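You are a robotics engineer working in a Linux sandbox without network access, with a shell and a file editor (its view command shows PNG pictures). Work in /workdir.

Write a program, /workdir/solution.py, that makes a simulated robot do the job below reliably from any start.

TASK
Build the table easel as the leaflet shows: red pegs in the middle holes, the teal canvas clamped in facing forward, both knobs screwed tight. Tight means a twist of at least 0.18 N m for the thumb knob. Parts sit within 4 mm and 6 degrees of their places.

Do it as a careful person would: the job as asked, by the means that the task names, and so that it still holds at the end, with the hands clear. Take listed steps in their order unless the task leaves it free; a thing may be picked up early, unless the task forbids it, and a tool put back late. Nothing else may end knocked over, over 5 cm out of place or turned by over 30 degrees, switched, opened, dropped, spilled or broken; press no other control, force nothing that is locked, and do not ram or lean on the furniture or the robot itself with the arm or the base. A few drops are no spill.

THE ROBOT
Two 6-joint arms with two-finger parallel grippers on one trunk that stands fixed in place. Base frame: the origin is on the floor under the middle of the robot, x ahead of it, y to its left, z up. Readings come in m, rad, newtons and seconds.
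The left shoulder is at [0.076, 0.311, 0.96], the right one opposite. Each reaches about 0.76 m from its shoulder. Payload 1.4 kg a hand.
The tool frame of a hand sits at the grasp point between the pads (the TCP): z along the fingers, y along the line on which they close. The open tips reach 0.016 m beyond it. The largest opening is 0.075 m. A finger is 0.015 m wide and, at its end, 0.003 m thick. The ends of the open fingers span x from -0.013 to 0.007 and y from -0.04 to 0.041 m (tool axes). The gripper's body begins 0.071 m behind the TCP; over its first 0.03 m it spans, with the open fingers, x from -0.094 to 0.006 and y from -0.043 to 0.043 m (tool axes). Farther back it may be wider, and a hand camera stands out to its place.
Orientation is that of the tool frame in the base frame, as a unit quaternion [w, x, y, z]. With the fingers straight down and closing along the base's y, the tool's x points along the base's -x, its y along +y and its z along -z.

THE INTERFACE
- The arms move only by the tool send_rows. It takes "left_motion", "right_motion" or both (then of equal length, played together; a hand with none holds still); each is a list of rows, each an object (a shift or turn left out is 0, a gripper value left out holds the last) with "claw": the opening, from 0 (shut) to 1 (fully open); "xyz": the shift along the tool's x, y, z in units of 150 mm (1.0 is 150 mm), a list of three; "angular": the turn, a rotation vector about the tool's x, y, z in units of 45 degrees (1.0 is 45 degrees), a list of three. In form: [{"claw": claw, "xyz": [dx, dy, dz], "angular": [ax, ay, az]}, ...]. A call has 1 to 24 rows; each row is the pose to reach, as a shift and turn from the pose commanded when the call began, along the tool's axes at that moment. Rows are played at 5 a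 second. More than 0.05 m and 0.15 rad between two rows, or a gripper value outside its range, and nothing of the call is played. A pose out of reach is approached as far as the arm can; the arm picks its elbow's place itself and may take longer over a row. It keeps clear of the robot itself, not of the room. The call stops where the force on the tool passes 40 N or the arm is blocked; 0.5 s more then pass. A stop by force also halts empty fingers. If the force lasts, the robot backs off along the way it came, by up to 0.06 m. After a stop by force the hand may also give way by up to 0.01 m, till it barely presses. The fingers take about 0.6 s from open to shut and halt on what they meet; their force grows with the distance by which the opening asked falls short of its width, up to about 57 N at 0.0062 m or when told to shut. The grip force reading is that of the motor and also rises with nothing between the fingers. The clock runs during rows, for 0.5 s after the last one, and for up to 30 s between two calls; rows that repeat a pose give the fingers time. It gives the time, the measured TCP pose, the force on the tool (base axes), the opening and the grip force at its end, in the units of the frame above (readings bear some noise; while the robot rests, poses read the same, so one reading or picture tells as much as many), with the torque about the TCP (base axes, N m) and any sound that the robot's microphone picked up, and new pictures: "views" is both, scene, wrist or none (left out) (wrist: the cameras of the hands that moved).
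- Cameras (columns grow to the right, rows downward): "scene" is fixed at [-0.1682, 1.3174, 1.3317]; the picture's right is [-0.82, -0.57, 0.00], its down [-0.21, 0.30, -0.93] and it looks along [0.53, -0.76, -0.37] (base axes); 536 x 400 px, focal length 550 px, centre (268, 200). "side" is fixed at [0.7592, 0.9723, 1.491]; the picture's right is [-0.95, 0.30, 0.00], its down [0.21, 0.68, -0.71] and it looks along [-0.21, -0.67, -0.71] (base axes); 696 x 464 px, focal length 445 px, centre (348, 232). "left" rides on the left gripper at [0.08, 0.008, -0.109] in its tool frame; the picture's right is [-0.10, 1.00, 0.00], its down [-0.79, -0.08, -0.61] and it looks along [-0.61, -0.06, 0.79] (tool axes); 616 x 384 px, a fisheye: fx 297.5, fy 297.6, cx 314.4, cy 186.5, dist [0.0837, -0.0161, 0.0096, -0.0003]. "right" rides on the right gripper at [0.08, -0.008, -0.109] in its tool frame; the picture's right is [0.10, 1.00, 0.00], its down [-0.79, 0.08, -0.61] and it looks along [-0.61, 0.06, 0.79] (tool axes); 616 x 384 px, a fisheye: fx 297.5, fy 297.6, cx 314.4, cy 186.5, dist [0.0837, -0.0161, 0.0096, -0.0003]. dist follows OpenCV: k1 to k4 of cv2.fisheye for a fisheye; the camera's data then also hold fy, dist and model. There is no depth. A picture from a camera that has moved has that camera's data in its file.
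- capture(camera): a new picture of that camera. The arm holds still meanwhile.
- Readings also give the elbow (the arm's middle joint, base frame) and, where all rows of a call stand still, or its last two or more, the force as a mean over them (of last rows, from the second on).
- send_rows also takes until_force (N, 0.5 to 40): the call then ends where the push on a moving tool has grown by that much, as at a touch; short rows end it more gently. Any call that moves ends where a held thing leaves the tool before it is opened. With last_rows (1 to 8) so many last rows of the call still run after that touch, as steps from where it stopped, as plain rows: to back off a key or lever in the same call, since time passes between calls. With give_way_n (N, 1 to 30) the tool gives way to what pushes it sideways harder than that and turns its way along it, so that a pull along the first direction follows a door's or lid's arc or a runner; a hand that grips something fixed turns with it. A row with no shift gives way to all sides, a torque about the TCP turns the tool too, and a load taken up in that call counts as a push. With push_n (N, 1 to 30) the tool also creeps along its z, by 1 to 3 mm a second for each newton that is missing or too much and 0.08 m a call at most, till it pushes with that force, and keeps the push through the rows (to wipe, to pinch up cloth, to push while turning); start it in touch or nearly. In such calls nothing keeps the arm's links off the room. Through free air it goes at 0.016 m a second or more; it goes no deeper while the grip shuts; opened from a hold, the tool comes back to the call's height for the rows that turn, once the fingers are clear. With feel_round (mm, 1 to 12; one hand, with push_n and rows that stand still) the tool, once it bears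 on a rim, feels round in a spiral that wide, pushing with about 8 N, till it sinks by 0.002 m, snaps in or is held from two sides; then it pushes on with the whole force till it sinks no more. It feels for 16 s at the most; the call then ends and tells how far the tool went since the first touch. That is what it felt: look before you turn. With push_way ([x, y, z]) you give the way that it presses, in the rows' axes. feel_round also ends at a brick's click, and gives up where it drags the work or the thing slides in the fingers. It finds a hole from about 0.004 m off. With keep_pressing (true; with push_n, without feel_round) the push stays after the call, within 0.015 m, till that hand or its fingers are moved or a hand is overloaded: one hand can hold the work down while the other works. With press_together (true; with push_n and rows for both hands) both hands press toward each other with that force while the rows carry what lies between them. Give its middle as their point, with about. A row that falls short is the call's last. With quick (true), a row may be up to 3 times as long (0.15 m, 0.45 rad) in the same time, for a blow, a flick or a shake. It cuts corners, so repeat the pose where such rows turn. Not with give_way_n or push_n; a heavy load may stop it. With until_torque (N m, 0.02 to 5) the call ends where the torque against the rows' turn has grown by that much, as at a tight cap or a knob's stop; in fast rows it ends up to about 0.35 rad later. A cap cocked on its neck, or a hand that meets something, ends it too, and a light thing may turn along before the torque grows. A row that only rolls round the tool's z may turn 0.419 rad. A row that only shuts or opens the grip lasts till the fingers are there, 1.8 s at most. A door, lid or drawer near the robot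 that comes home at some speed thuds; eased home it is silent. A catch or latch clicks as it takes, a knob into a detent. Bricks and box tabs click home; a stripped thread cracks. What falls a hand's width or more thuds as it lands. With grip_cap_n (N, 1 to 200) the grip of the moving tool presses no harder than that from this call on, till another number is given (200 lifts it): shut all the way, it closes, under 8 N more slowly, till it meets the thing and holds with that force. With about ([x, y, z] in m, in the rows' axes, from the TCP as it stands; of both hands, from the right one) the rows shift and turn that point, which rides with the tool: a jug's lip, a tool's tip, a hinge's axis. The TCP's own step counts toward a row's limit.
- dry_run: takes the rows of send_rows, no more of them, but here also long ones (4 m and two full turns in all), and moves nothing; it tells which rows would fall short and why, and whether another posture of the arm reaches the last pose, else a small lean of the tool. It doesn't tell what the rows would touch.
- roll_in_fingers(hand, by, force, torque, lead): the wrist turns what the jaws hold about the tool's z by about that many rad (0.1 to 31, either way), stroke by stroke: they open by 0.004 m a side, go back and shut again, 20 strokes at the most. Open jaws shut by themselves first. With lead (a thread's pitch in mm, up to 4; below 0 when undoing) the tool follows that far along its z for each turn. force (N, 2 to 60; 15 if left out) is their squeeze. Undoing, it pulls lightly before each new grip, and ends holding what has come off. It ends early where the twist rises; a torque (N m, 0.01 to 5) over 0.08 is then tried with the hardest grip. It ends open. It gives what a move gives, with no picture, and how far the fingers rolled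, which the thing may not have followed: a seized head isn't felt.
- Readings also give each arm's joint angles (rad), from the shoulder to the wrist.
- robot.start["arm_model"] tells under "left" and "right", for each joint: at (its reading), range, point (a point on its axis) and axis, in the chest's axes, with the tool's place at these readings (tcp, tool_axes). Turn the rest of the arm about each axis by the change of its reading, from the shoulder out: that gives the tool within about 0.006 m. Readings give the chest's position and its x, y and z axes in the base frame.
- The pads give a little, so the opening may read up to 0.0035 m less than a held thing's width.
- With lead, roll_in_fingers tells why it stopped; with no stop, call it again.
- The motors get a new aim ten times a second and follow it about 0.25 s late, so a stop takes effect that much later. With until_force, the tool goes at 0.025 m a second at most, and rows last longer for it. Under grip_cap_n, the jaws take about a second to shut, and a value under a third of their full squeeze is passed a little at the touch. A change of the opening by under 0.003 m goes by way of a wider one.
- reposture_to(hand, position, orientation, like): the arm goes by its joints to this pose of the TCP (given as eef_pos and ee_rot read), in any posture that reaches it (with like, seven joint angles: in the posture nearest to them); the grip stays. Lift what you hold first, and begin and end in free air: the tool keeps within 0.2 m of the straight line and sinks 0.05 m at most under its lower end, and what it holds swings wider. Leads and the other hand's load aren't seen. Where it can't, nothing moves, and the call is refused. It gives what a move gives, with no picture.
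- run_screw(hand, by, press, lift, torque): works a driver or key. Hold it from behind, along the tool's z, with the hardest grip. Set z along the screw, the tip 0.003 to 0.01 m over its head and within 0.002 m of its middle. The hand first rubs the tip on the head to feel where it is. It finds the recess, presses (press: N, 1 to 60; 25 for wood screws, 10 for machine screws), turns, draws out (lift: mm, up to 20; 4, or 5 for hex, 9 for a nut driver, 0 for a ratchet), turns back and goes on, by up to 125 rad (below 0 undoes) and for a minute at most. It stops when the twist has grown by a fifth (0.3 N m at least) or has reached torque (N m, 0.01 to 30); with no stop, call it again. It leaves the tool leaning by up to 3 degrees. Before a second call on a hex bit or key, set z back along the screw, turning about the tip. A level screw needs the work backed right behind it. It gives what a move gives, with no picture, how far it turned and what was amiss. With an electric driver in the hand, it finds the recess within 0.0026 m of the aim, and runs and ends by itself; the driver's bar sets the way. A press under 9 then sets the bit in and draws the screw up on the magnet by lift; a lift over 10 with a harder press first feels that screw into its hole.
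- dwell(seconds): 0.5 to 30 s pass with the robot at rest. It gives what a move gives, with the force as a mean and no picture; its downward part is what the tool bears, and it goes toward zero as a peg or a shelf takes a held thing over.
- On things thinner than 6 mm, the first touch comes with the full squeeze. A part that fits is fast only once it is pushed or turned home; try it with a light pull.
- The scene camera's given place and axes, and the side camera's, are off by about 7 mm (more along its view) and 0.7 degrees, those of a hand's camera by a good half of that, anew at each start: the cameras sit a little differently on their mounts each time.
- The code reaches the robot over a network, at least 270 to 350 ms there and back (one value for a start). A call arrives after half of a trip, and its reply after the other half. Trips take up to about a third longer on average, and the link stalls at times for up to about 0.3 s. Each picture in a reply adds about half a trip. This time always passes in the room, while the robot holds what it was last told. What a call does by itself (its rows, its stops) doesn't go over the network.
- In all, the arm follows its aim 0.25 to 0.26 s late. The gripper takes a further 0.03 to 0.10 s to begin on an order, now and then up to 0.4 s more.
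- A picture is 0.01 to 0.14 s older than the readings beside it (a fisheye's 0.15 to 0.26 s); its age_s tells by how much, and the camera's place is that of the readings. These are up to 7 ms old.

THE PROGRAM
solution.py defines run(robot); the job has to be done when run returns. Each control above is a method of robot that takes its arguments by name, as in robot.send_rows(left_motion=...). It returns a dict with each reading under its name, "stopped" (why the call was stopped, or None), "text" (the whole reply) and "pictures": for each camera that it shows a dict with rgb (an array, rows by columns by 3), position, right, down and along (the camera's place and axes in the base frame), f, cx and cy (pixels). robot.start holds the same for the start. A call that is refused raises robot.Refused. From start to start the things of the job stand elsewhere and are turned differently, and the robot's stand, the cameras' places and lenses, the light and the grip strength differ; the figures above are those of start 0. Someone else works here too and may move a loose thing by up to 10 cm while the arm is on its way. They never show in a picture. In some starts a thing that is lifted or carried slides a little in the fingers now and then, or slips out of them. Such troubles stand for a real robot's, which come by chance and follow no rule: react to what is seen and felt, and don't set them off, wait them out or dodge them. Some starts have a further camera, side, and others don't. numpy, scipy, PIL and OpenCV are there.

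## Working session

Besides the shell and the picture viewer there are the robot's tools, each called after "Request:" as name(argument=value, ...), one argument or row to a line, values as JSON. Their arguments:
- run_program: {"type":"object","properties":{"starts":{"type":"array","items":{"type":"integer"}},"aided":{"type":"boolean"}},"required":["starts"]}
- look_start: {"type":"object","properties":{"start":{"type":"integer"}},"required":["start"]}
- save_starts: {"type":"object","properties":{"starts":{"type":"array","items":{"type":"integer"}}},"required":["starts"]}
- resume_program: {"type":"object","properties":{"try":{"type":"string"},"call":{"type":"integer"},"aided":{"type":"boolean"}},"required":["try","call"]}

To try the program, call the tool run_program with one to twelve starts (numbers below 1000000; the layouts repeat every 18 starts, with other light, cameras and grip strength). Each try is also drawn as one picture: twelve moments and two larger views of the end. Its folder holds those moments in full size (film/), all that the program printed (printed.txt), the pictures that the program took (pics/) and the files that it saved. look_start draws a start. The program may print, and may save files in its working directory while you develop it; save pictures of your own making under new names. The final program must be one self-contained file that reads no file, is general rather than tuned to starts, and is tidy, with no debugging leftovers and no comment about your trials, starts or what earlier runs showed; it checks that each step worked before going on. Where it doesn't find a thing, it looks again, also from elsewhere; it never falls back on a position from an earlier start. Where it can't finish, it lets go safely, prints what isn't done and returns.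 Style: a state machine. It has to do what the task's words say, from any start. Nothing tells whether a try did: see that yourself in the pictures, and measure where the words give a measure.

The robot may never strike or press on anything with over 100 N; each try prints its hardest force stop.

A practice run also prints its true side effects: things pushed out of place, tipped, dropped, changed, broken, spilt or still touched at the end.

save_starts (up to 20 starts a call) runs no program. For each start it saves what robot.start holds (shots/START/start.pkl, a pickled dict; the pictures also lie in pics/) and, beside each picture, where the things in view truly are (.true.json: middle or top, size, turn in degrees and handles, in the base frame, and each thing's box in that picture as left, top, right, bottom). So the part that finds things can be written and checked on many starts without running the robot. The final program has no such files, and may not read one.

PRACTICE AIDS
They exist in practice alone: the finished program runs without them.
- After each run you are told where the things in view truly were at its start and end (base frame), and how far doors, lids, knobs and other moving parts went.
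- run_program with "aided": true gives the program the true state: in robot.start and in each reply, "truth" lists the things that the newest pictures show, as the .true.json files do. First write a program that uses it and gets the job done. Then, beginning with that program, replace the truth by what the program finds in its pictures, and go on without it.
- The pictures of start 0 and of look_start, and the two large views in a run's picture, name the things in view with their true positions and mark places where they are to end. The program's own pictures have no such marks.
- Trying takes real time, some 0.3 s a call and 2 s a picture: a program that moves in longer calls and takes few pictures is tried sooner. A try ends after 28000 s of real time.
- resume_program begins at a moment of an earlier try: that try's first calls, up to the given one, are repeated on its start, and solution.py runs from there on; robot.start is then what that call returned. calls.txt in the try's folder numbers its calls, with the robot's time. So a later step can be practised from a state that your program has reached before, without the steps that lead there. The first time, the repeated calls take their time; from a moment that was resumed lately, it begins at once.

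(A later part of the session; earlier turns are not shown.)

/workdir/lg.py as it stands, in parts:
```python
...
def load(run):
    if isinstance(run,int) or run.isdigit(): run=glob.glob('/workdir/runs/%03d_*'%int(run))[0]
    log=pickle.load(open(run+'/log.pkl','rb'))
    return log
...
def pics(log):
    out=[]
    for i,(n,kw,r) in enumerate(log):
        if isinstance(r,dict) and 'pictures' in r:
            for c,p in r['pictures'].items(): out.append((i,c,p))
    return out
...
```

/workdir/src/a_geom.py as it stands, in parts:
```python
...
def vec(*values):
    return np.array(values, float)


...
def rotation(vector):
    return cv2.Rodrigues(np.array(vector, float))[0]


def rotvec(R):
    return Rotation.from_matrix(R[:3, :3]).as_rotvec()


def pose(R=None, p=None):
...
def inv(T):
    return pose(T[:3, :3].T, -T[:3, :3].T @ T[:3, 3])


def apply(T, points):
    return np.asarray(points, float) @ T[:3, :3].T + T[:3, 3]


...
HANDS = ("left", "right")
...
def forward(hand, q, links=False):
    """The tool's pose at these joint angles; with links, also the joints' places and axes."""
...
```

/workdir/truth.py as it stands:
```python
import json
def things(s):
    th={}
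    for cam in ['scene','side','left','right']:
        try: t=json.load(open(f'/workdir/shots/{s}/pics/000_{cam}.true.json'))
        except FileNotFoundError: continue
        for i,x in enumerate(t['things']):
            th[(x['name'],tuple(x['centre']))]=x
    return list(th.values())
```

View /workdir/start0/pics/000_side.png

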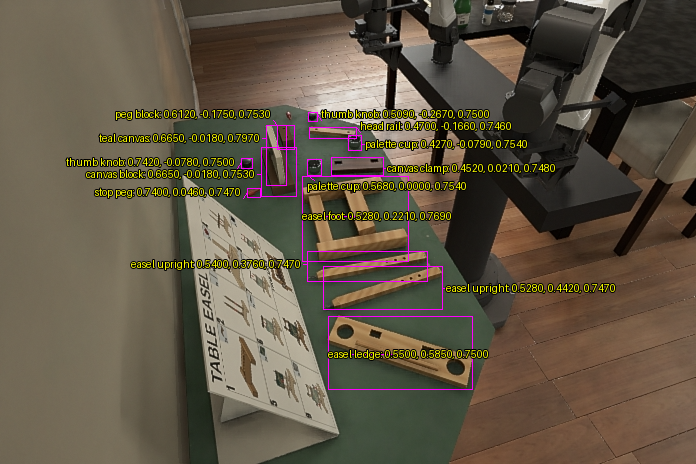

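```bash
cd /workdir && cat bundle.py && ls tmp runs && cat exp/e4.py && python3 -c "
from truth import things
for x in things(0): print(x)
"
```

```text
from cad import *
import scipy.sparse as sp
class PShape(Shape):
    def __init__(s,solids,rims,*a):
        Shape.__init__(s,solids,rims,*a)
        V=PShape.verts((solids,rims)); ia=[];ib=[];fr=[]
        off=0;lines=[]
        for so in s.solids:
            for a,b,_,_ in so.edges:
                lines.append((off+np.argmin(np.linalg.norm(so.corners-a,axis=1)),off+np.argmin(np.linalg.norm(so.corners-b,axis=1))))
            off+=len(so.corners)
        for o,_ in rims:
            for k in range(len(o)): lines.append((off+k,off+(k+1)%len(o)))
            off+=len(o)
        for a,b in lines:
            n=max(1,int(round(norm(V[b]-V[a])/EDGE_STEP)))
            for t in (np.arange(n)+.5)/n: ia.append(a);ib.append(b);fr.append(t)
        s.ia,s.ib,s.fr=np.array(ia)[s.outer],np.array(ib)[s.outer],np.array(fr)[s.outer,None]
    @staticmethod
    def verts(d): return np.vstack(list(d[0])+[o for o,_ in d[1]])
    def at(s,V): return V[s.ia]*(1-s.fr)+V[s.ib]*s.fr
def prep(c):
    c.im=cv2.GaussianBlur(np.sqrt(c.bgr.astype(np.float32)/255+0.02),(0,0),0.6)
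def search(c,uv,n,R):
    s=np.arange(-R-1,R+1.01,0.5); t=np.column_stack([-n[:,1],n[:,0]]); prof=0
    for k in (-1,0,1):
        Q=(uv[:,None]+k*t[:,None]+s[None,:,None]*n[:,None]).astype(np.float32)
        prof=prof+cv2.remap(c.im,Q[...,0],Q[...,1],cv2.INTER_CUBIC,borderMode=cv2.BORDER_REPLICATE)/3
    g=np.linalg.norm(prof[:,2:]-prof[:,:-2],axis=2); s=s[1:-1]
    pk=(g[:,1:-1]>=g[:,:-2])&(g[:,1:-1]>g[:,2:])
    sc=np.where(pk,np.minimum(g[:,1:-1],0.06)*np.exp(-0.5*(s[1:-1]/(R*0.6))**2),0); k=sc.argmax(1)+1; i=np.arange(len(k))
    a,b,d=g[i,k-1],g[i,k],g[i,k+1]; off=s[k]+0.25*(a-d)/np.minimum(a-2*b+d,-1e-9)
    return np.clip(off,-R,R),np.where(sc.max(1)>0,np.clip((b-0.008)/0.04,0,1),0)
def twist(v): return pose(rotation(v[3:]),v[:3])
def bundle(cams,objs,shapes,P,free,Rs,camprior=(0.01,0.05),objprior=(0.0004,0.006),pprior=3.0,verbose=True):
    """objs: list of dict(name,T,T0,dof)"""
    P=dict(P); P00=dict(P)
    for R in Rs:
        D=shapes(P); S={k:PShape(*v) for k,v in D.items()}
        dP={k:[] for k in S}
        for f in free:
            D2=shapes({**P,f:P[f]+0.01})
            for k in S: dP[k].append((S[k].at(PShape.verts(D2[k]))-S[k].points)/0.01)
        dP={k:np.array(v).reshape(len(free),len(S[k].points),3) for k,v in dP.items()}
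        nc,no,nf=len(cams),len(objs),len(free); N=6*nc+6*no+nf
        blocks=[]
        for ci,c in enumerate(cams):
            for oi,o in enumerate(objs):
                if 'only' in o and ci not in o['only']: continue
                sh=S[o['name']]; A=inv(c.T)@o['T']@(o['pre'](c) if 'pre' in o else np.eye(4)); idx=visible(sh,inv(A)[:3,3])
                Pc=apply(A,sh.points[idx]); uv=c.proj(Pc); h,w=c.bgr.shape[:2]
                ok=(Pc[:,2]>0.02)&(uv[:,0]>4)&(uv[:,0]<w-5)&(uv[:,1]>4)&(uv[:,1]<h-5)
                idx,Pc,uv=idx[ok],Pc[ok],uv[ok]
                if getattr(c,'mask',None) is not None:
                    ok=~c.mask[uv[:,1].astype(int),uv[:,0].astype(int)]; idx,Pc,uv=idx[ok],Pc[ok],uv[ok]
                for oj,o2 in enumerate(objs):
                    if o2 is not o and len(idx) and not ('only' in o2 and ci not in o2['only']):
                        B=inv(o2['T']@(o2['pre'](c) if 'pre' in o2 else np.eye(4)))@c.T; ok=~S[o2['name']].hides(B[:3,3],apply(B,Pc),0.0005); idx,Pc,uv=idx[ok],Pc[ok],uv[ok]
                if len(idx)<3: continue
                t=(c.proj(Pc+1e-5*sh.tangents[idx]@A[:3,:3].T)-uv)/1e-5; L=np.linalg.norm(t,axis=1); t/=L[:,None]; n=np.column_stack([-t[:,1],t[:,0]])
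                off,wt=search(c,uv,n,R); wt=wt*np.minimum(L*sh.spacing[idx]/3,1)
                G=np.column_stack([((c.proj(Pc+1e-5*e)-uv)*n).sum(1)/1e-5 for e in np.eye(3)])
                Go=G@A[:3,:3]
                J=np.hstack([-G,-np.cross(Pc,G),Go,np.cross(sh.points[idx],Go),np.einsum('fnk,nk->nf',dP[o['name']][:,idx],Go)])
                cols=np.r_[6*ci+np.arange(6),6*nc+6*oi+np.arange(6),6*nc+6*no+np.arange(nf)]
                blocks.append((cols,J,off,wt,ci,oi))
        H0=np.zeros(N);g0=np.zeros(N)
        for ci,c in enumerate(cams):
            E=inv(c.T)@c.T0; w=1/np.repeat(camprior,3)**2; H0[6*ci:6*ci+6]=w; g0[6*ci:6*ci+6]=w*np.r_[E[:3,3],rotvec(E)]
        for oi,o in enumerate(objs):
            E=inv(o['T'])@o['T0']; w=1/np.array(o['sig'])**2; k=6*nc+6*oi; H0[k:k+6]=w; g0[k:k+6]=w*np.r_[E[:3,3],rotvec(E)]
        H0[N-nf:]=1/pprior**2; g0[N-nf:]=[(P00[f]-P[f])/pprior**2 for f in free]
        x=np.zeros(N)
        for sc in (R*0.6,R*0.3,R*0.2,R*0.15):
            H=np.diag(H0);g=g0.copy(); sc=max(sc,0.4)
            for cols,J,off,wt,_,_ in blocks:
                r=off-J@x[cols]; w=wt/(1+(r/sc)**2)**2/max(sc,0.7)**2*0.3
                H[np.ix_(cols,cols)]+=J.T@(J*w[:,None]); g[cols]+=J.T@(w*off)
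            x=np.linalg.solve(H,g)
        for ci,c in enumerate(cams): c.T=c.T@twist(x[6*ci:6*ci+6])
        for oi,o in enumerate(objs): o['T']=o['T']@twist(x[6*nc+6*oi:6*nc+6*oi+6])
        for k,f in enumerate(free): P[f]+=x[N-nf+k]
        r=np.concatenate([b[2]-b[1]@x[b[0]] for b in blocks]);w=np.concatenate([b[3] for b in blocks])
        for ci,c in enumerate(cams):
            bb=[b for b in blocks if b[4]==ci]
            c.q=sum((b[3]*(np.abs(b[2]-b[1]@x[b[0]])<0.7)).sum() for b in bb)/max(1e-9,sum(b[3].sum() for b in bb)); c.n=sum(b[3].sum() for b in bb)
        if verbose: print('R',R,'n %.0f'%w.sum(),'median |r| %.2f'%np.median(np.abs(r[w>0.3])),'inl %.2f'%((w*(np.abs(r)<0.7)).sum()/w.sum()))
    sd=np.sqrt(np.diag(np.linalg.inv(H)))
    for ci,c in enumerate(cams): c.sd=sd[6*ci:6*ci+6]
    return P,dict(zip(free,sd[N-nf:]))
def static_mask(cams):
    a=np.array([c.bgr for c in cams],np.float32); mx=np.percentile(a.max(3),90,axis=0); ch=np.percentile(a.max(3)-a.min(3),90,axis=0)
    m=((ch<16)&(mx<120)).astype(np.uint8); m=cv2.morphologyEx(m,cv2.MORPH_CLOSE,np.ones((7,7)))
    return cv2.dilate(m,np.ones((9,9)))>0
runs:
002_start0
003_start0
004_start4
005_start0
005_start18
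005_start36
006_start4

tmp:
a.png
b.png
b1.pkl
cal_005_start0.pkl
cal_005_start18.pkl
cal_005_start36.pkl
p.png
scene0.png
scene1.png
side0.png
side1.png
def main(R):
    S=Simple(R)
    for h,o in (('left','right'),('right','left')):
        s=SIDE[h]
        goj(S,o,down(o,(0.35,-0.35*s,1.0),30))
        goj(S,h,frame(vec(0.56,0.10*s,1.05),vec(1,0,0),EY))
        for p,z in (((0.42,-0.10*s,1.05),(0.15,s,-0.6)),((0.50,-0.06*s,1.08),(0.3,s,-0.7))):
            T=frame(vec(*p),vec(*z),np.cross(EZ,z)); print(inverse(o,T)[1])
            goj(S,o,T); R.capture(camera=o)
        for roll in (60*s,100*s,-60*s):
            goj(S,h,frame(vec(0.56,0.12*s,1.05),vec(1,0,0),EY)@turn(EZ,rad(roll))); R.capture(camera=o)
        goj(S,o,down(o,(0.35,-0.35*s,1.0),30))
        goj(S,h,down(h,(0.35,0.35*s,1.0),30))
        R.capture(camera='scene')
        break
{'name': 'easel foot', 'centre': [0.528, 0.221, 0.769], 'size': [0.226, 0.205, 0.059], 'yaw': -94.0, 'tilt': 0, 'foot_top_z': [0.74, 0.799], 'box': [433, 166, 572, 287]}
{'name': 'easel upright', 'centre': [0.54, 0.376, 0.747], 'size': [0.02, 0.014, 0.267], 'yaw': -94.0, 'tilt': 90, 'foot_top_z': [0.74, 0.754], 'box': [508, 182, 590, 281]}
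{'name': 'stop peg', 'centre': [0.74, 0.046, 0.747], 'size': [0.014, 0.014, 0.036], 'yaw': 112.0, 'tilt': 90, 'foot_top_z': [0.74, 0.754]}
{'name': 'palette cup', 'centre': [0.427, -0.079, 0.754], 'size': [0.038, 0.038, 0.028], 'yaw': -113.0, 'tilt': 0, 'foot_top_z': [0.74, 0.768], 'box': [320, 142, 349, 175]}
{'name': 'easel upright', 'centre': [0.528, 0.442, 0.747], 'size': [0.02, 0.014, 0.267], 'yaw': -86.0, 'tilt': 90, 'foot_top_z': [0.74, 0.754], 'box': [538, 180, 608, 277]}
{'name': 'stop peg', 'centre': [0.578, -0.293, 0.747], 'size': [0.014, 0.014, 0.036], 'yaw': -1.0, 'tilt': 90, 'foot_top_z': [0.74, 0.754]}
{'name': 'palette cup', 'centre': [0.568, 0.0, 0.754], 'size': [0.038, 0.038, 0.028], 'yaw': 176.0, 'tilt': 0, 'foot_top_z': [0.74, 0.768], 'box': [354, 226, 376, 252]}
{'name': 'easel ledge', 'centre': [0.55, 0.585, 0.75], 'size': [0.262, 0.058, 0.02], 'yaw': 143.0, 'tilt': 0, 'foot_top_z': [0.74, 0.76], 'box': [550, 204, 646, 282]}
{'name': 'teal canvas', 'centre': [0.665, -0.018, 0.797], 'size': [0.152, 0.016, 0.102], 'yaw': -90.0, 'tilt': 0, 'foot_top_z': [0.746, 0.848], 'box': [299, 272, 376, 318]}
{'name': 'canvas clamp', 'centre': [0.452, 0.021, 0.748], 'size': [0.14, 0.048, 0.017], 'yaw': 167.0, 'tilt': 0, 'foot_top_z': [0.74, 0.757], 'box': [363, 129, 442, 217]}
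{'name': 'head rail', 'centre': [0.47, -0.166, 0.746], 'size': [0.14, 0.022, 0.012], 'yaw': 153.0, 'tilt': 0, 'foot_top_z': [0.74, 0.752], 'box': [237, 129, 301, 209]}
{'name': 'thumb knob', 'centre': [0.742, -0.078, 0.75], 'size': [0.028, 0.028, 0.02], 'yaw': 180.0, 'tilt': 0, 'foot_top_z': [0.74, 0.76]}
{'name': 'thumb knob', 'centre': [0.509, -0.267, 0.75], 'size': [0.028, 0.028, 0.02], 'yaw': -110.0, 'tilt': 0, 'foot_top_z': [0.74, 0.76]}
{'name': 'peg block', 'centre': [0.612, -0.175, 0.753], 'size': [0.084, 0.032, 0.026], 'yaw': -90.0, 'tilt': 0, 'foot_top_z': [0.74, 0.766], 'box': [230, 229, 283, 260]}
{'name': 'canvas block', 'centre': [0.665, -0.018, 0.753], 'size': [0.176, 0.06, 0.026], 'yaw': -90.0, 'tilt': 0, 'foot_top_z': [0.74, 0.766], 'box': [292, 251, 377, 285]}
```

```bash
cd /workdir && cat t4.py t5.py exp/e3.py; cat runs/005_start0/calls.txt | head -20
```

```text
from bundle import *
import pickle
F0=dict(xf=6.5,z0=16,z1=-11,z2=-52,z3=-62,t0=2.2,t1=8,t2=24.5,t3=25,b0=-2,b1=-20,b2=-75,b3=-90,zb=5,bb=-8)
def shapes(P):
    p=type('P',(),{k:v*1e-3 for k,v in P.items()}); S={}
    for s,n in ((1,'p'),(-1,'m')):
        sec=lambda z,t,b:np.array([(p.xf,0,z),(p.xf,s*t,z),(b,0,z),(b,s*min(t,0.002),z)])
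        A,B,C,D=sec(p.z0,p.t0,p.b0),sec(p.z1,p.t1,p.b1),sec(p.z2,p.t2,p.b2),sec(p.z3,p.t3,p.b3)
        S[n]=([np.vstack([A,B,[(p.bb,0,p.zb)]]),np.vstack([B,C,D])],[],rad(179))
    return S
cams=[];objs=[]
def add(p,h,op):
    c=Cam(p);prep(c);s=SIDE[h]
    c.T=frame(vec(0.0795,0.008*s,-0.1094),vec(-0.6086,-0.06*s,0.7912),vec(-0.7875,-0.077*s,-0.6115));c.T0=c.T.copy();c.op=op;c.h=h
    c.mask=np.zeros(c.bgr.shape[:2],bool);c.mask[272:]=True
    return c
for s in range(18):
    d=pickle.load(open(f'shots/{s}/start.pkl','rb'))
    for h in HANDS: cams.append(add(d['pictures'][h],h,0.0749))
log=load(4)
for i,h,p in pics(log):
    if i>0 and h in HANDS and log[i-1][2][h+'_opening']>0.005:
        c=add(p,h,log[i-1][2][h+'_opening']); cams.append(c)
objs=[dict(name=n,T=np.eye(4),T0=np.eye(4),sig=[1e-6]*6,pre=(lambda c,s=s:shift(0,s*c.op/2,0))) for s,n in ((1,'p'),(-1,'m'))]
bundle(cams,objs,shapes,F0,[],[20,16,12,10,8,6],camprior=(0.003,0.005))
P,sd=bundle(cams,objs,shapes,F0,[k for k in F0 if k not in('z3','b3')],[8,6,5,4,3,3,2,2,2],camprior=(0.003,0.005),pprior=10)
print({k:round(float(v),1) for k,v in P.items()})
E=np.array([np.r_[(inv(c.T0)@c.T)[:3,3]*1e3,np.degrees(rotvec(inv(c.T0)@c.T)),c.q*100,c.op*1e3] for c in cams])
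print(E[:36].mean(0),E[:36].std(0),E[:36,6].min(),cams[0].sd*1e3);print(E[8:10]);print(E[36:])
S={k:Shape(*v) for k,v in shapes(P).items()}
sheet([draw(c,[(S[o['name']],o['pre'](c)) for o in objs],2.6,(100,120,540,320)) for c in (cams[36],cams[int(np.argmin(E[:36,6]))])],1,'tmp/a.png')
from bundle import *
from cadp import *
import pickle, itertools, sys
run=sys.argv[1]
log=load('runs/'+run)
P=P1
S={k:Shape(*v) for k,v in shapes(P).items()}
objs=[dict(name=x['name'],T=true_pose(x),T0=true_pose(x),sig=[4e-4,4e-4,1e-4,1e-3,1e-3,6e-3] if x['name']!='easel upright' else [4e-4,1e-4,4e-4,1e-3,6e-3,1e-3]) for x in things(0) if x['name'] in shapes(P)]
def hat(v): return np.array([[0,-v[2],v[1]],[v[2],0,-v[0]],[-v[1],v[0],0]])
def predict(c,x):
    q=c.qq; T0=forward(c.h,q); T1=forward(c.h,q+x[:6])
    return T1@inv(T0)@c.T0@twist(x[6:12])
def coarse(c,span,step):
    lab=c.im; gx=cv2.Sobel(lab,cv2.CV_32F,1,0);gy=cv2.Sobel(lab,cv2.CV_32F,0,1); g=np.minimum(np.sqrt((gx**2+gy**2).sum(2)),0.4); g[c.mask]=0
    g=cv2.GaussianBlur(g,(0,0),1.5); g=g-cv2.GaussianBlur(g,(0,0),8)
    Pc=np.vstack([apply(inv(c.T)@o['T'],S[o['name']].points[visible(S[o['name']],(inv(o['T'])@c.T)[:3,3])]) for o in objs]);Pc=Pc[Pc[:,2]>0.02][::7]
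    best=[]
    for v in itertools.product(rad(np.arange(-span,span+.01,step)),repeat=3):
        uv=c.proj(Pc@rotation(v)).astype(np.float32); best.append((cv2.remap(g,uv[:,0:1],uv[:,1:2],1).sum(),v))
    c.T=c.T@pose(rotation(max(best)[1]))
allc=[]
for h in HANDS:
    cs=[]
    for i,c,p in pics(log):
        if c==h:
            k=Cam(p);k.i=i;k.h=h;prep(k);cs.append(k); r=log[max(i-1,0)][2]; k.qq=joints_from_reading(h,r[h+'_joint angles']); k.F=np.r_[r[h+'_contact_force'],r[h+'_wrist_torque']]
    m=static_mask(cs)
    for k in cs: k.mask=m
    x=np.zeros(12)
    def fit(cs):
        def res(x):
            o=[]
            for c in cs:
                E=inv(c.T)@predict(c,x); o.append(np.r_[E[:3,3]/0.003,rotvec(E)/0.01])
            return np.r_[np.ravel(o),x[:6]/0.03,x[6:9]/0.01,x[9:]/0.05]
        return least_squares(res,np.zeros(12),loss='cauchy').x
    sub=cs[::3]
    for c in sub: coarse(c,5.6,0.8)
    bundle(sub,objs,shapes,P,[],[10,8,6,4,3],verbose=False)
    x=fit([c for c in sub if c.q>0.7])
    for it in range(2):
        for c in cs:
            if it==0 or c.q<0.75: c.T=predict(c,x)
        bundle(cs,objs,shapes,P,[],[10,7,5,4,3,2] if it==0 else [6,4,3,2],verbose=False)
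        x=fit([c for c in cs if c.q>0.75])
    print(run,h,'good',sum(c.q>0.75 for c in cs),'x',x*1e3)
    allc+=cs
pickle.dump([dict(h=c.h,i=c.i,q=c.qq,T=c.T,T0=c.T0,sd=c.sd,Q=c.q,n=c.n,F=c.F) for c in allc],open('tmp/cal_%s.pkl'%run,'wb'))
def main(R):
    S=Simple(R); rng=np.random.default_rng(1)
    for h,aim,o in (('left',vec(0.53,0.28,0.76),'right'),('right',vec(0.52,0.08,0.76),'left')):
        goj(S,o,down(o,(0.30,0.50*SIDE[o],1.0),10))
        qs=[]
        while len(qs)<34:
            q=rng.uniform(JOINT_LOW+0.1,JOINT_HIGH-0.1); q[0]=rng.uniform(-0.9,0.9)
            T=forward(h,q); C=T@cam_in_tool(h); d=aim-C[:3,3]
            pts=apply(T,[(0,0,0.016),(0.08,0,-0.109),(-0.094,0.04,-0.07),(-0.094,-0.04,-0.07),(-0.044,0,-0.24)])
            if pts[:,2].min()<0.885 or pts[:,0].max()>0.62 or pts[:,0].min()<0.24 or norm(d)>0.40: continue
            if unit(d)@unit(C[:3,2]-0.35*C[:3,1])<0.93: continue
            qs.append(q)
        q=inverse(h,S.cmd[h])[0]
        while qs:
            k=int(np.argmin([np.abs(x-q).max() for x in qs])); q=qs.pop(k)
            r=goj(S,h,forward(h,q)); R.capture(camera=h)
1 3.3 s send_rows
2 27.8 s send_rows
3 28.2 s capture
4 30.1 s send_rows
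5 30.4 s capture
6 32.2 s send_rows
7 32.5 s capture
8 35.0 s send_rows
9 35.3 s capture
10 37.3 s send_rows
11 37.8 s capture
12 40.3 s send_rows
13 40.7 s capture
14 42.3 s send_rows
15 42.7 s capture
16 44.6 s send_rows
17 45.0 s capture
18 47.1 s send_rows
19 47.5 s capture
20 49.5 s send_rows
```

```bash
cd /workdir && export OMP_NUM_THREADS=1 OPENBLAS_NUM_THREADS=1 && cat > t6.py <<'E'
from cad import *
import pickle
def twist(v): return pose(rotation(v[3:]),v[:3])
def grav(h,q):
    T,pl,ax=forward(h,q,True)
    ms=[(1.2,(pl[1]+pl[2])/2),(0.9,(pl[2]+pl[3])/2),(0.5,pl[4]),(0.7,apply(T,vec(-0.04,0,-0.1)))]
    first=[1,2,3,5]
    g=np.zeros(6)
    for (m,c),f in zip(ms,first):
        for j in range(f+1): g[j]+=ax[j]@np.cross(c-pl[j],vec(0,0,-9.81*m))
    return g
for h in HANDS:
  for run in (0,18,36):
    D=[d for d in pickle.load(open(f'tmp/cal_005_start{run}.pkl','rb')) if d['h']==h]
    for a,b in zip([D[0]]+D,D): b['dq']=b['q']-a['q']
    D=[d for d in D if d['Q']>0.75]
    for d in D: d['g']=grav(h,d['q'])
    for name,use in (('base',[]),('sag',['sag']),('back',['back']),('sag+back',['sag','back']),('sag+gain',['sag','gain']),('all',['sag','back','gain']),('sign',['sgn']),('sag+sign',['sag','sgn'])):
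        def pred(d,x):
            dq=x[:6].copy();k=12
            for u in use:
                dq+=x[k:k+6]*{'sag':d['g'],'back':np.sign(d['dq']),'gain':d['q']-vec(0,.5,1.6,0,0,0),'sgn':np.tanh(d['g']/0.05)}[u];k+=6
            return forward(h,d['q']+dq)@inv(forward(h,d['q']))@d['T0']@twist(x[6:12])
        def res(x,raw=False):
            o=[]
            for d in D:
                E=inv(d['T'])@pred(d,x); o.append(np.r_[E[:3,3],rotvec(E)])
            if raw: return np.array(o)*1e3
            return np.r_[np.ravel(np.array(o)/np.repeat([0.001,0.004],3)),x[:6]/0.05,x[6:9]/0.01,x[9:12]/0.05,x[12:]/0.03]
        x=least_squares(res,np.zeros(12+6*len(use)),loss='cauchy').x
        print(h,run,len(D),'%-9s'%name,'res',1.48*np.median(np.abs(res(x,True)),0),'x',x[:6]*1e3,x[12:]*1e3 if len(use)<3 else '')
E
python3 t6.py
```

```text
left 0 35 base      res [   2.7    1.8    0.9    5.9    2.9    4.0] x [   5.3   19.8  -31.5   46.5  -16.5  -22.3] []
left 0 35 sag       res [   2.4    2.0    1.2    2.9    2.9    2.9] x [   7.2   22.9  -17.9   41.5  -19.4  -20.5] [   0.0   -0.3   -2.8    7.5  -24.8  -11.3]
left 0 35 back      res [   1.8    1.6    1.0    4.6    3.8    4.4] x [   4.7   18.2  -28.2   44.9  -16.8  -22.8] [  -4.0   -0.1    3.2    1.2    0.6   -2.0]
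left 0 35 sag+back  res [   1.7    1.6    0.7    3.5    2.4    2.2] x [   5.2   17.7  -20.1   43.4  -18.9  -20.8] [  -0.0    0.2   -2.0    3.9  -24.7  -14.2   -4.1   -0.3    2.4    0.9   -0.8   -2.1]
left 0 35 sag+gain  res [   1.1    1.0    1.4    4.1    2.6    2.7] x [   5.7   -3.7  -53.2   35.7  -19.2  -21.0] [  -0.0    4.1    3.5    4.9  -35.2  -15.6   -1.9   -6.3   22.7   12.3   -4.7   -0.2]
left 0 35 all       res [   0.9    0.8    0.8    3.0    1.7    2.3] x [   5.3   -9.0  -44.0   35.0  -19.0  -20.2] 
left 0 35 sign      res [   2.0    1.8    1.2    2.6    2.9    3.3] x [   6.9   14.9  -20.7   35.5  -19.0  -20.8] [   0.0    5.1   -6.7    7.1   -5.5   -4.7]
left 0 35 sag+sign  res [   1.8    1.9    1.0    3.7    3.0    2.7] x [   6.7   17.0   -7.8   34.9  -19.3  -21.0] [   0.0   -0.4   -4.2    7.4  -19.4   -0.5    0.0    5.7   -2.8    5.4   -1.3   -6.1]
left 18 35 base      res [   1.9    1.7    1.0    5.6    3.0    3.9] x [   6.6   18.1  -28.7   46.1  -16.1  -14.3] []
left 18 35 sag       res [   1.6    2.1    1.3    3.3    2.6    2.0] x [   7.7   18.5  -17.5   42.1  -18.1  -16.2] [  -0.0    0.0   -2.3    7.2  -21.6   -6.4]
left 18 35 back      res [   1.8    1.4    1.3    3.3    2.3    3.5] x [   6.9   19.1  -28.7   45.4  -15.7  -15.6] [  -2.8   -0.2    1.9    0.8    1.4   -0.4]
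left 18 35 sag+back  res [   1.7    2.0    0.9    4.0    2.8    2.0] x [   8.1   17.7  -11.0   42.0  -17.9  -16.8] [   0.0    0.3   -4.1    8.7  -21.8  -15.3   -2.5   -0.4    1.1    0.6   -0.6   -0.4]
left 18 35 sag+gain  res [   0.8    1.2    1.3    3.2    2.6    2.4] x [   6.8   -7.9  -31.5   33.9  -17.9  -13.2] [   0.0    4.3   -0.6    7.4  -32.3  -14.4   -3.3  -13.2   17.6   11.7   -4.9    0.1]
left 18 35 all       res [   1.0    1.0    0.8    4.2    2.8    2.7] x [   7.4   -8.6  -39.1   36.2  -17.7  -13.3] 
left 18 35 sign      res [   1.3    2.4    1.2    3.3    3.1    2.5] x [   7.4   13.6  -19.4   36.1  -17.9  -16.8] [   0.0    4.7   -6.3    7.1   -4.5   -3.7]
left 18 35 sag+sign  res [   1.3    2.2    1.2    3.1    2.7    2.6] x [   7.5   14.3  -11.1   36.2  -18.0  -16.3] [   0.0   -0.1   -2.7    4.4  -20.3   -0.2   -0.0    4.9   -3.9    5.9   -0.3   -3.1]
left 36 35 base      res [   1.8    1.8    1.2    5.0    2.4    4.9] x [   6.3   18.4  -29.3   45.7  -17.0  -18.3] []
left 36 35 sag       res [   1.6    1.5    1.4    3.5    2.2    2.5] x [   7.2   20.3  -25.2   42.5  -18.7  -20.0] [  -0.0   -0.3   -0.7    7.1  -21.9   -4.6]
left 36 35 back      res [   1.8    1.6    0.9    3.7    2.5    4.1] x [   6.7   19.5  -28.8   44.6  -16.7  -20.8] [  -2.7    0.1    1.5    0.3    1.8   -0.7]
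left 36 35 sag+back  res [   1.5    1.4    0.8    3.9    2.2    2.4] x [   7.3   22.1  -24.2   41.0  -18.2  -20.7] [   0.0   -0.4   -0.8    6.6  -19.9  -16.5   -2.7    0.0    0.8    0.2   -0.1   -0.7]
left 36 35 sag+gain  res [   1.1    1.2    1.2    3.3    2.2    2.6] x [   6.4   -3.5  -28.1   32.7  -18.5  -20.0] [  -0.0    3.5   -1.1    9.6  -22.1  -15.8   -3.4  -12.5   14.9   11.2   -0.7   -0.2]
left 36 35 all       res [   1.3    0.7    0.8    4.0    2.4    3.0] x [   6.9   -8.0  -30.0   32.3  -18.2  -21.1] 
left 36 35 sign      res [   1.5    1.7    1.2    3.0    2.1    2.8] x [   6.7   13.6  -21.0   38.2  -18.4  -18.8] [   0.0    4.7   -6.8    6.8   -4.5   -1.9]
left 36 35 sag+sign  res [   1.6    1.7    1.3    2.8    2.3    2.9] x [   6.9   15.4  -17.2   37.9  -18.6  -20.0] [  -0.0   -0.3   -1.1    4.7  -20.9   -0.1    0.0    5.2   -5.7    4.8   -0.2   -2.3]
right 0 14 base      res [   2.8    1.7    1.0    3.0    3.4    1.8] x [  -9.6   33.6  -37.5   62.7   -6.2   26.4] []
right 0 14 sag       res [   3.0    1.7    0.6    1.6    4.3    1.6] x [ -10.4   26.1  -41.9   52.8   -6.3   27.3] [  -0.0    0.7    0.7   20.0    0.2   -3.3]
right 0 14 back      res [   1.9    1.5    0.7    1.7    3.1    1.3] x [  -4.7   29.1  -40.5   68.9   -8.7   28.9] [  -3.2   -3.1   -2.2   -1.1   -1.1    1.0]
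right 0 14 sag+back  res [   1.0    1.9    0.9    1.1    2.9    1.5] x [  -7.2   10.7    0.6   55.3   -6.7   29.2] [  -0.0    1.9   -8.7   25.2   -3.7   -0.3   -4.0   -3.2   -2.0    0.3   -0.9    1.7]
right 0 14 sag+gain  res [   2.2    1.3    0.4    1.8    4.5    1.9] x [  -4.3   16.9  -20.9   34.0   -6.1   28.9] [   0.0    2.4   -3.7   32.6    5.1   -0.2  -10.7   -8.5    6.9   10.9   -1.4    2.3]
right 0 14 all       res [   0.8    1.0    0.6    1.5    3.9    1.8] x [  -3.7   18.4   -1.7   36.7   -4.8   29.4] 
right 0 14 sign      res [   3.0    1.5    1.0    2.3    3.2    1.2] x [ -10.5   26.6  -30.4   48.9   -5.1   26.9] [  -0.0    8.0   -8.6   15.7   -2.0   -0.2]
right 0 14 sag+sign  res [   3.0    1.5    0.7    1.8    3.4    1.2] x [ -10.5   21.6  -29.2   50.1   -5.8   27.2] [  -0.0    0.6   -0.3   12.4    2.4   -0.0    0.0    6.9   -8.5    7.5   -1.5   -1.6]
right 18 25 base      res [   2.1    1.3    1.4    4.1    2.2    3.0] x [  -6.9   31.4  -41.6   68.2   -5.9   33.5] []
right 18 25 sag       res [   2.2    1.5    1.3    3.5    2.4    4.2] x [  -7.4   27.5  -34.9   58.6   -6.0   34.4] [  -0.0    0.4   -1.6   18.3   -1.9  -12.4]
right 18 25 back      res [   2.0    1.1    1.1    2.9    2.6    1.3] x [  -6.9   31.0  -40.6   67.1   -5.6   33.7] [  -2.3   -1.7   -1.3   -1.3   -1.1   -0.7]
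right 18 25 sag+back  res [   1.1    1.3    1.1    2.6    3.7    2.0] x [  -7.2   24.2  -31.8   57.1   -5.8   34.8] [   0.0    0.8   -2.3   20.4   -3.9  -16.4   -2.2   -1.9   -0.3    0.1   -0.8   -0.5]
right 18 25 sag+gain  res [   1.3    1.3    1.0    3.0    2.9    3.1] x [  -3.0    7.8  -50.9   59.7   -5.4   31.9] [   0.0    3.2    1.6   13.1    9.6  -11.0   -9.8  -11.3   10.8    3.1    0.6    1.7]
right 18 25 all       res [   1.0    1.2    1.1    2.7    3.5    2.5] x [  -3.5   12.6  -59.1   58.9   -5.9   33.8] 
right 18 25 sign      res [   2.0    1.2    1.3    3.0    2.4    3.3] x [  -7.0   23.1  -31.5   50.0   -5.7   33.6] [   0.0    7.3   -8.8   17.0    0.7   -6.2]
right 18 25 sag+sign  res [   2.0    1.4    1.2    2.5    2.1    3.5] x [  -7.2   21.7  -26.6   51.2   -5.9   33.9] [  -0.0    0.2   -1.4   11.9   -6.9   -0.3    0.0    6.9   -8.0    9.7    1.6   -6.5]
right 36 34 base      res [   2.7    1.8    1.6    3.3    2.7    2.2] x [  -6.1   33.9  -42.6   69.1   -7.6   35.9] []
right 36 34 sag       res [   2.9    1.9    1.7    3.5    2.5    2.3] x [  -6.5   31.0  -37.0   61.9   -7.9   34.5] [   0.0    0.3   -1.2   12.9   -2.6   -6.0]
right 36 34 back      res [   2.4    2.2    1.3    2.2    2.2    2.0] x [  -5.0   36.5  -43.5   66.7   -8.2   38.1] [  -2.5   -2.5   -1.9   -1.5   -1.4   -0.5]
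right 36 34 sag+back  res [   2.2    2.3    1.3    3.2    2.7    2.1] x [  -5.4   33.3  -39.1   61.2   -8.4   38.7] [  -0.0    0.3   -1.2   11.2   -2.4   -8.6   -2.4   -2.7   -2.2   -1.3   -1.4   -0.7]
right 36 34 sag+gain  res [   1.3    1.5    1.0    4.0    2.7    3.2] x [   2.2   25.8  -82.0   54.5   -7.6   36.9] [   0.0    2.2    6.8   15.6   12.8  -15.1  -16.0   -0.7   18.5   12.6    1.9    0.9]
right 36 34 all       res [   1.2    1.0    1.2    3.4    1.6    3.4] x [  -1.6   18.0  -75.5   54.6   -7.4   37.2] 
right 36 34 sign      res [   2.7    1.9    1.5    3.0    2.7    2.0] x [  -6.2   25.5  -33.0   55.2   -7.5   36.6] [   0.0    7.8   -9.0   14.1   -0.1   -1.1]
right 36 34 sag+sign  res [   2.8    2.0    1.5    2.7    2.6    2.2] x [  -6.4   24.5  -27.9   55.4   -7.8   35.3] [   0.0    0.1   -1.4    9.0   -2.2    0.0    0.0    7.6   -8.2    9.0    0.1   -1.3]
```

```bash
cd /workdir && cat exp/e1.py exp/e2.py && python3 - <<'E'
from lg import *
log=load(3)
r=log[5][2]; print(r['text']); print({k:v for k,v in r.items() if k not in('text','pictures')})
for i,c,p in pics(log)[4:5]: print({k:v for k,v in p.items() if k!='png'})
E
```

```text
def quat(T):
    q=Rotation.from_matrix(T[:3,:3]).as_quat(); return [float(q[3]),*map(float,q[:3])]
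def meas(r,h):
    q=r[h+'_ee_rot']; return pose(Rotation.from_quat([*q[1:],q[0]]).as_matrix(),r[h+'_eef_pos'])
def down(h,p,tilt,roll=0.0):
    d=np.array(p)-arm_base(h); a=np.arctan2(d[1],d[0])
    while True:
        T=pose(rotation(EZ*a)@rotation(-EY*rad(tilt))@TOOL_DOWN@rotation(EZ*rad(roll)),p)
        if inverse(h,T)[1]>0.1 or tilt>80: print('tilt',tilt); return T
        tilt+=2
def run(robot):
    R=Logged(robot)
    try: main(R)
    finally: R.dump()
def main(R):
    cmd={h:meas(R.start,h) for h in HANDS}
    first=[True]
    def go(h,T,cap=True,**kw):
        print(h,np.round(T[:3,3],3),inverse(h,T)[1])
        d,a=apart(cmd[h],T); n=max(1,int(np.ceil(max(d/0.03,a/0.1))))
        while n>0:
            k=min(n,24); rows=[]
            for i in range(1,k+1):
                D=inv(cmd[h])@blend(cmd[h],T,i/n)
                rows.append({'xyz':list(map(float,D[:3,3]/0.15)),'angular':list(map(float,rotvec(D)/(np.pi/4)))})
            r=R.send_rows(**{h+'_motion':rows},**kw)
            cmd[h]=blend(cmd[h],T,k/n); n-=k
            if first[0] or r['stopped']: print(r['text'],list(r.keys()))
        E=inv(T)@meas(r,h); print('   err',np.round((meas(r,h)[:3,3]-T[:3,3])*1000,1),np.round(np.degrees(rotvec(E)),2),r[h+'_contact_force'],r[h+'_wrist_torque'],r['time_s'])
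        if cap:
            r=R.capture(camera=h)
            if first[0]: print(r['text'],list(r.keys()))
        first[0]=False
        return r
    L,Rr=HANDS
    go(L,down(L,(0.45,0.47,0.95),30))
    T=down(L,(0.62,0.47,0.95),30)
    r=R.reposture_to(hand=L,position=list(T[:3,3]),orientation=quat(T)); print(r['text']); cmd[L]=T
    R.capture(camera=L)
    print(R.dry_run(left_motion=[{'xyz':[0,0,1.5]}])['text'])
    go(L,down(L,(0.65,0.50,0.92),35))
    go(L,down(L,(0.65,0.40,0.90),35))
    go(L,down(L,(0.62,0.58,0.89),40))
    go(L,down(L,(0.58,0.58,0.87),20))
    go(L,down(L,(0.58,0.54,0.80),25))
    go(L,down(L,(0.52,0.60,0.80),10))
    go(L,down(L,(0.50,0.41,0.80),0))
    go(L,down(L,(0.64,0.41,0.79),35))
    go(L,down(L,(0.58,0.30,0.86),15))
    go(L,down(L,(0.54,0.22,0.84),10))
    go(L,down(L,(0.46,0.22,0.84),30))
    go(L,down(L,(0.52,0.20,0.86),10,60))
    go(L,down(L,(0.52,0.24,0.86),10,-60))
    go(L,down(L,(0.48,0.05,0.82),10,0))
    go(L,down(L,(0.40,0.40,0.95),10,0))
    go(Rr,down(Rr,(0.45,-0.10,0.90),0))
    go(Rr,down(Rr,(0.44,-0.08,0.81),0))
    go(Rr,down(Rr,(0.47,0.02,0.81),10))
    go(Rr,down(Rr,(0.49,-0.16,0.79),0))
    go(Rr,down(Rr,(0.52,-0.27,0.79),10))
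    go(Rr,down(Rr,(0.59,-0.29,0.78),20))
    go(Rr,down(Rr,(0.62,-0.18,0.81),30))
    go(Rr,down(Rr,(0.58,-0.02,0.87),30))
    go(Rr,down(Rr,(0.60,-0.30,0.90),40))
    go(Rr,down(Rr,(0.70,-0.30,0.84),70))
    for z in (0.82,0.80,0.79,0.78,0.77,0.76):
        r=go(Rr,down(Rr,(0.70,-0.30,z),70),cap=False)
        if r['stopped']: break
    R.capture(camera='scene');R.capture(camera='side');R.capture(camera='right')
    print(R.dwell(seconds=1)['text'])
def main(R):
    S=Simple(R); t0=_time.time()
    for h,T in (('left',down('left',(0.48,0.30,0.92),30)),('right',down('right',(0.52,-0.25,0.90),80))):
        S.put(h,T); q0=inverse(h,T)[0]
        k=0
        for st in [1]*10+[-1]*20+[1]*10+[0,0]+[0.25]*8+[-0.25]*4:
            k+=st
            q=q0+k*vec(0.002,0.005,-0.005,0.005,0.002,0.002)
            r=S.go(h,forward(h,q))
            qm=joints_from_reading(h,r[h+'_joint angles']); qe=inverse(h,meas(r,h))[0]
            print(h[0],'cmd',(q-q0)*1000,'meas',(qm-q0)*1000,'lag',(q-qm)*1000,r[h+'_contact_force'])
        r=R.dwell(seconds=5); print('dwell',(joints_from_reading(h,r[h+'_joint angles'])-q0)*1000)
    print(_time.time()-t0)
    for h in HANDS:
        S.go(h,down(h,(0.50,0.3*SIDE[h],1.05),110))
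        for c in (1,0.7,0.4,0.15,0.0):
            r=S.go(h,S.cmd[h],claw=c); R.dwell(seconds=0.5); R.capture(camera=h); print(c,r[h+'_opening'],r[h+'_grasp_force'],r['time_s'])
    R.capture(camera='scene')
    print(_time.time()-t0)
left hand would fall short: row 1 (row 1: the arm can't take that pose from this posture; short by 0.203 m and 0.0 rad; no clear posture reaches the last pose from here)
{'stopped': None, 'left hand would fall short': "row 1 (row 1: the arm can't take that pose from this posture; short by 0.203 m and 0.0 rad; no clear posture reaches the last pose from here)", 'truth': [{'name': 'easel foot', 'centre': [0.528, 0.221, 0.769], 'size': [0.226, 0.205, 0.059], 'yaw': -94.0, 'tilt': 0, 'foot_top_z': [0.74, 0.799]}, {'name': 'easel upright', 'centre': [0.54, 0.376, 0.747], 'size': [0.02, 0.014, 0.267], 'yaw': -94.0, 'tilt': 90, 'foot_top_z': [0.74, 0.754]}, {'name': 'stop peg', 'centre': [0.74, 0.046, 0.747], 'size': [0.014, 0.014, 0.036], 'yaw': 112.0, 'tilt': 90, 'foot_top_z': [0.74, 0.754]}, {'name': 'palette cup', 'centre': [0.427, -0.079, 0.754], 'size': [0.038, 0.038, 0.028], 'yaw': -113.0, 'tilt': 0, 'foot_top_z': [0.74, 0.768]}, {'name': 'easel upright', 'centre': [0.528, 0.442, 0.747], 'size': [0.02, 0.014, 0.267], 'yaw': -86.0, 'tilt': 90, 'foot_top_z': [0.74, 0.754]}, {'name': 'palette cup', 'centre': [0.568, 0.0, 0.754], 'size': [0.038, 0.038, 0.028], 'yaw': 176.0, 'tilt': 0, 'foot_top_z': [0.74, 0.768]}, {'name': 'easel ledge', 'centre': [0.55, 0.585, 0.75], 'size': [0.262, 0.058, 0.02], 'yaw': 143.0, 'tilt': 0, 'foot_top_z': [0.74, 0.76]}, {'name': 'teal canvas', 'centre': [0.665, -0.018, 0.797], 'size': [0.152, 0.016, 0.102], 'yaw': -90.0, 'tilt': 0, 'foot_top_z': [0.746, 0.848]}, {'name': 'canvas clamp', 'centre': [0.452, 0.021, 0.748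], 'size': [0.14, 0.048, 0.017], 'yaw': 167.0, 'tilt': 0, 'foot_top_z': [0.74, 0.757]}, {'name': 'head rail', 'centre': [0.47, -0.166, 0.746], 'size': [0.14, 0.022, 0.012], 'yaw': 153.0, 'tilt': 0, 'foot_top_z': [0.74, 0.752]}, {'name': 'thumb knob', 'centre': [0.742, -0.078, 0.75], 'size': [0.028, 0.028, 0.02], 'yaw': 180.0, 'tilt': 0, 'foot_top_z': [0.74, 0.76]}, {'name': 'thumb knob', 'centre': [0.509, -0.267, 0.75], 'size': [0.028, 0.028, 0.02], 'yaw': -110.0, 'tilt': 0, 'foot_top_z': [0.74, 0.76]}, {'name': 'easel leaflet', 'centre': [0.8, 0.492, 0.873], 'size': [0.42, 0.193, 0.265], 'yaw': -88.0, 'tilt': 0, 'foot_top_z': [0.74, 1.005]}, {'name': 'peg block', 'centre': [0.612, -0.175, 0.753], 'size': [0.084, 0.032, 0.026], 'yaw': -90.0, 'tilt': 0, 'foot_top_z': [0.74, 0.766]}, {'name': 'canvas block', 'centre': [0.665, -0.018, 0.753], 'size': [0.176, 0.06, 0.026], 'yaw': -90.0, 'tilt': 0, 'foot_top_z': [0.74, 0.766]}]}
{'position': array([   0.3,    0.4,    1.0]), 'right': array([  -0.3,    0.9,    0.0]), 'down': array([   0.4,    0.1,    0.9]), 'along': array([   0.9,    0.3,   -0.4]), 'f': 297.5, 'cx': 314.4, 'cy': 186.5, 'fy': 297.6, 'dist': array([   0.1,   -0.0,    0.0,   -0.0]), 'model': 'fisheye', 'age_s': 0.167}
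```

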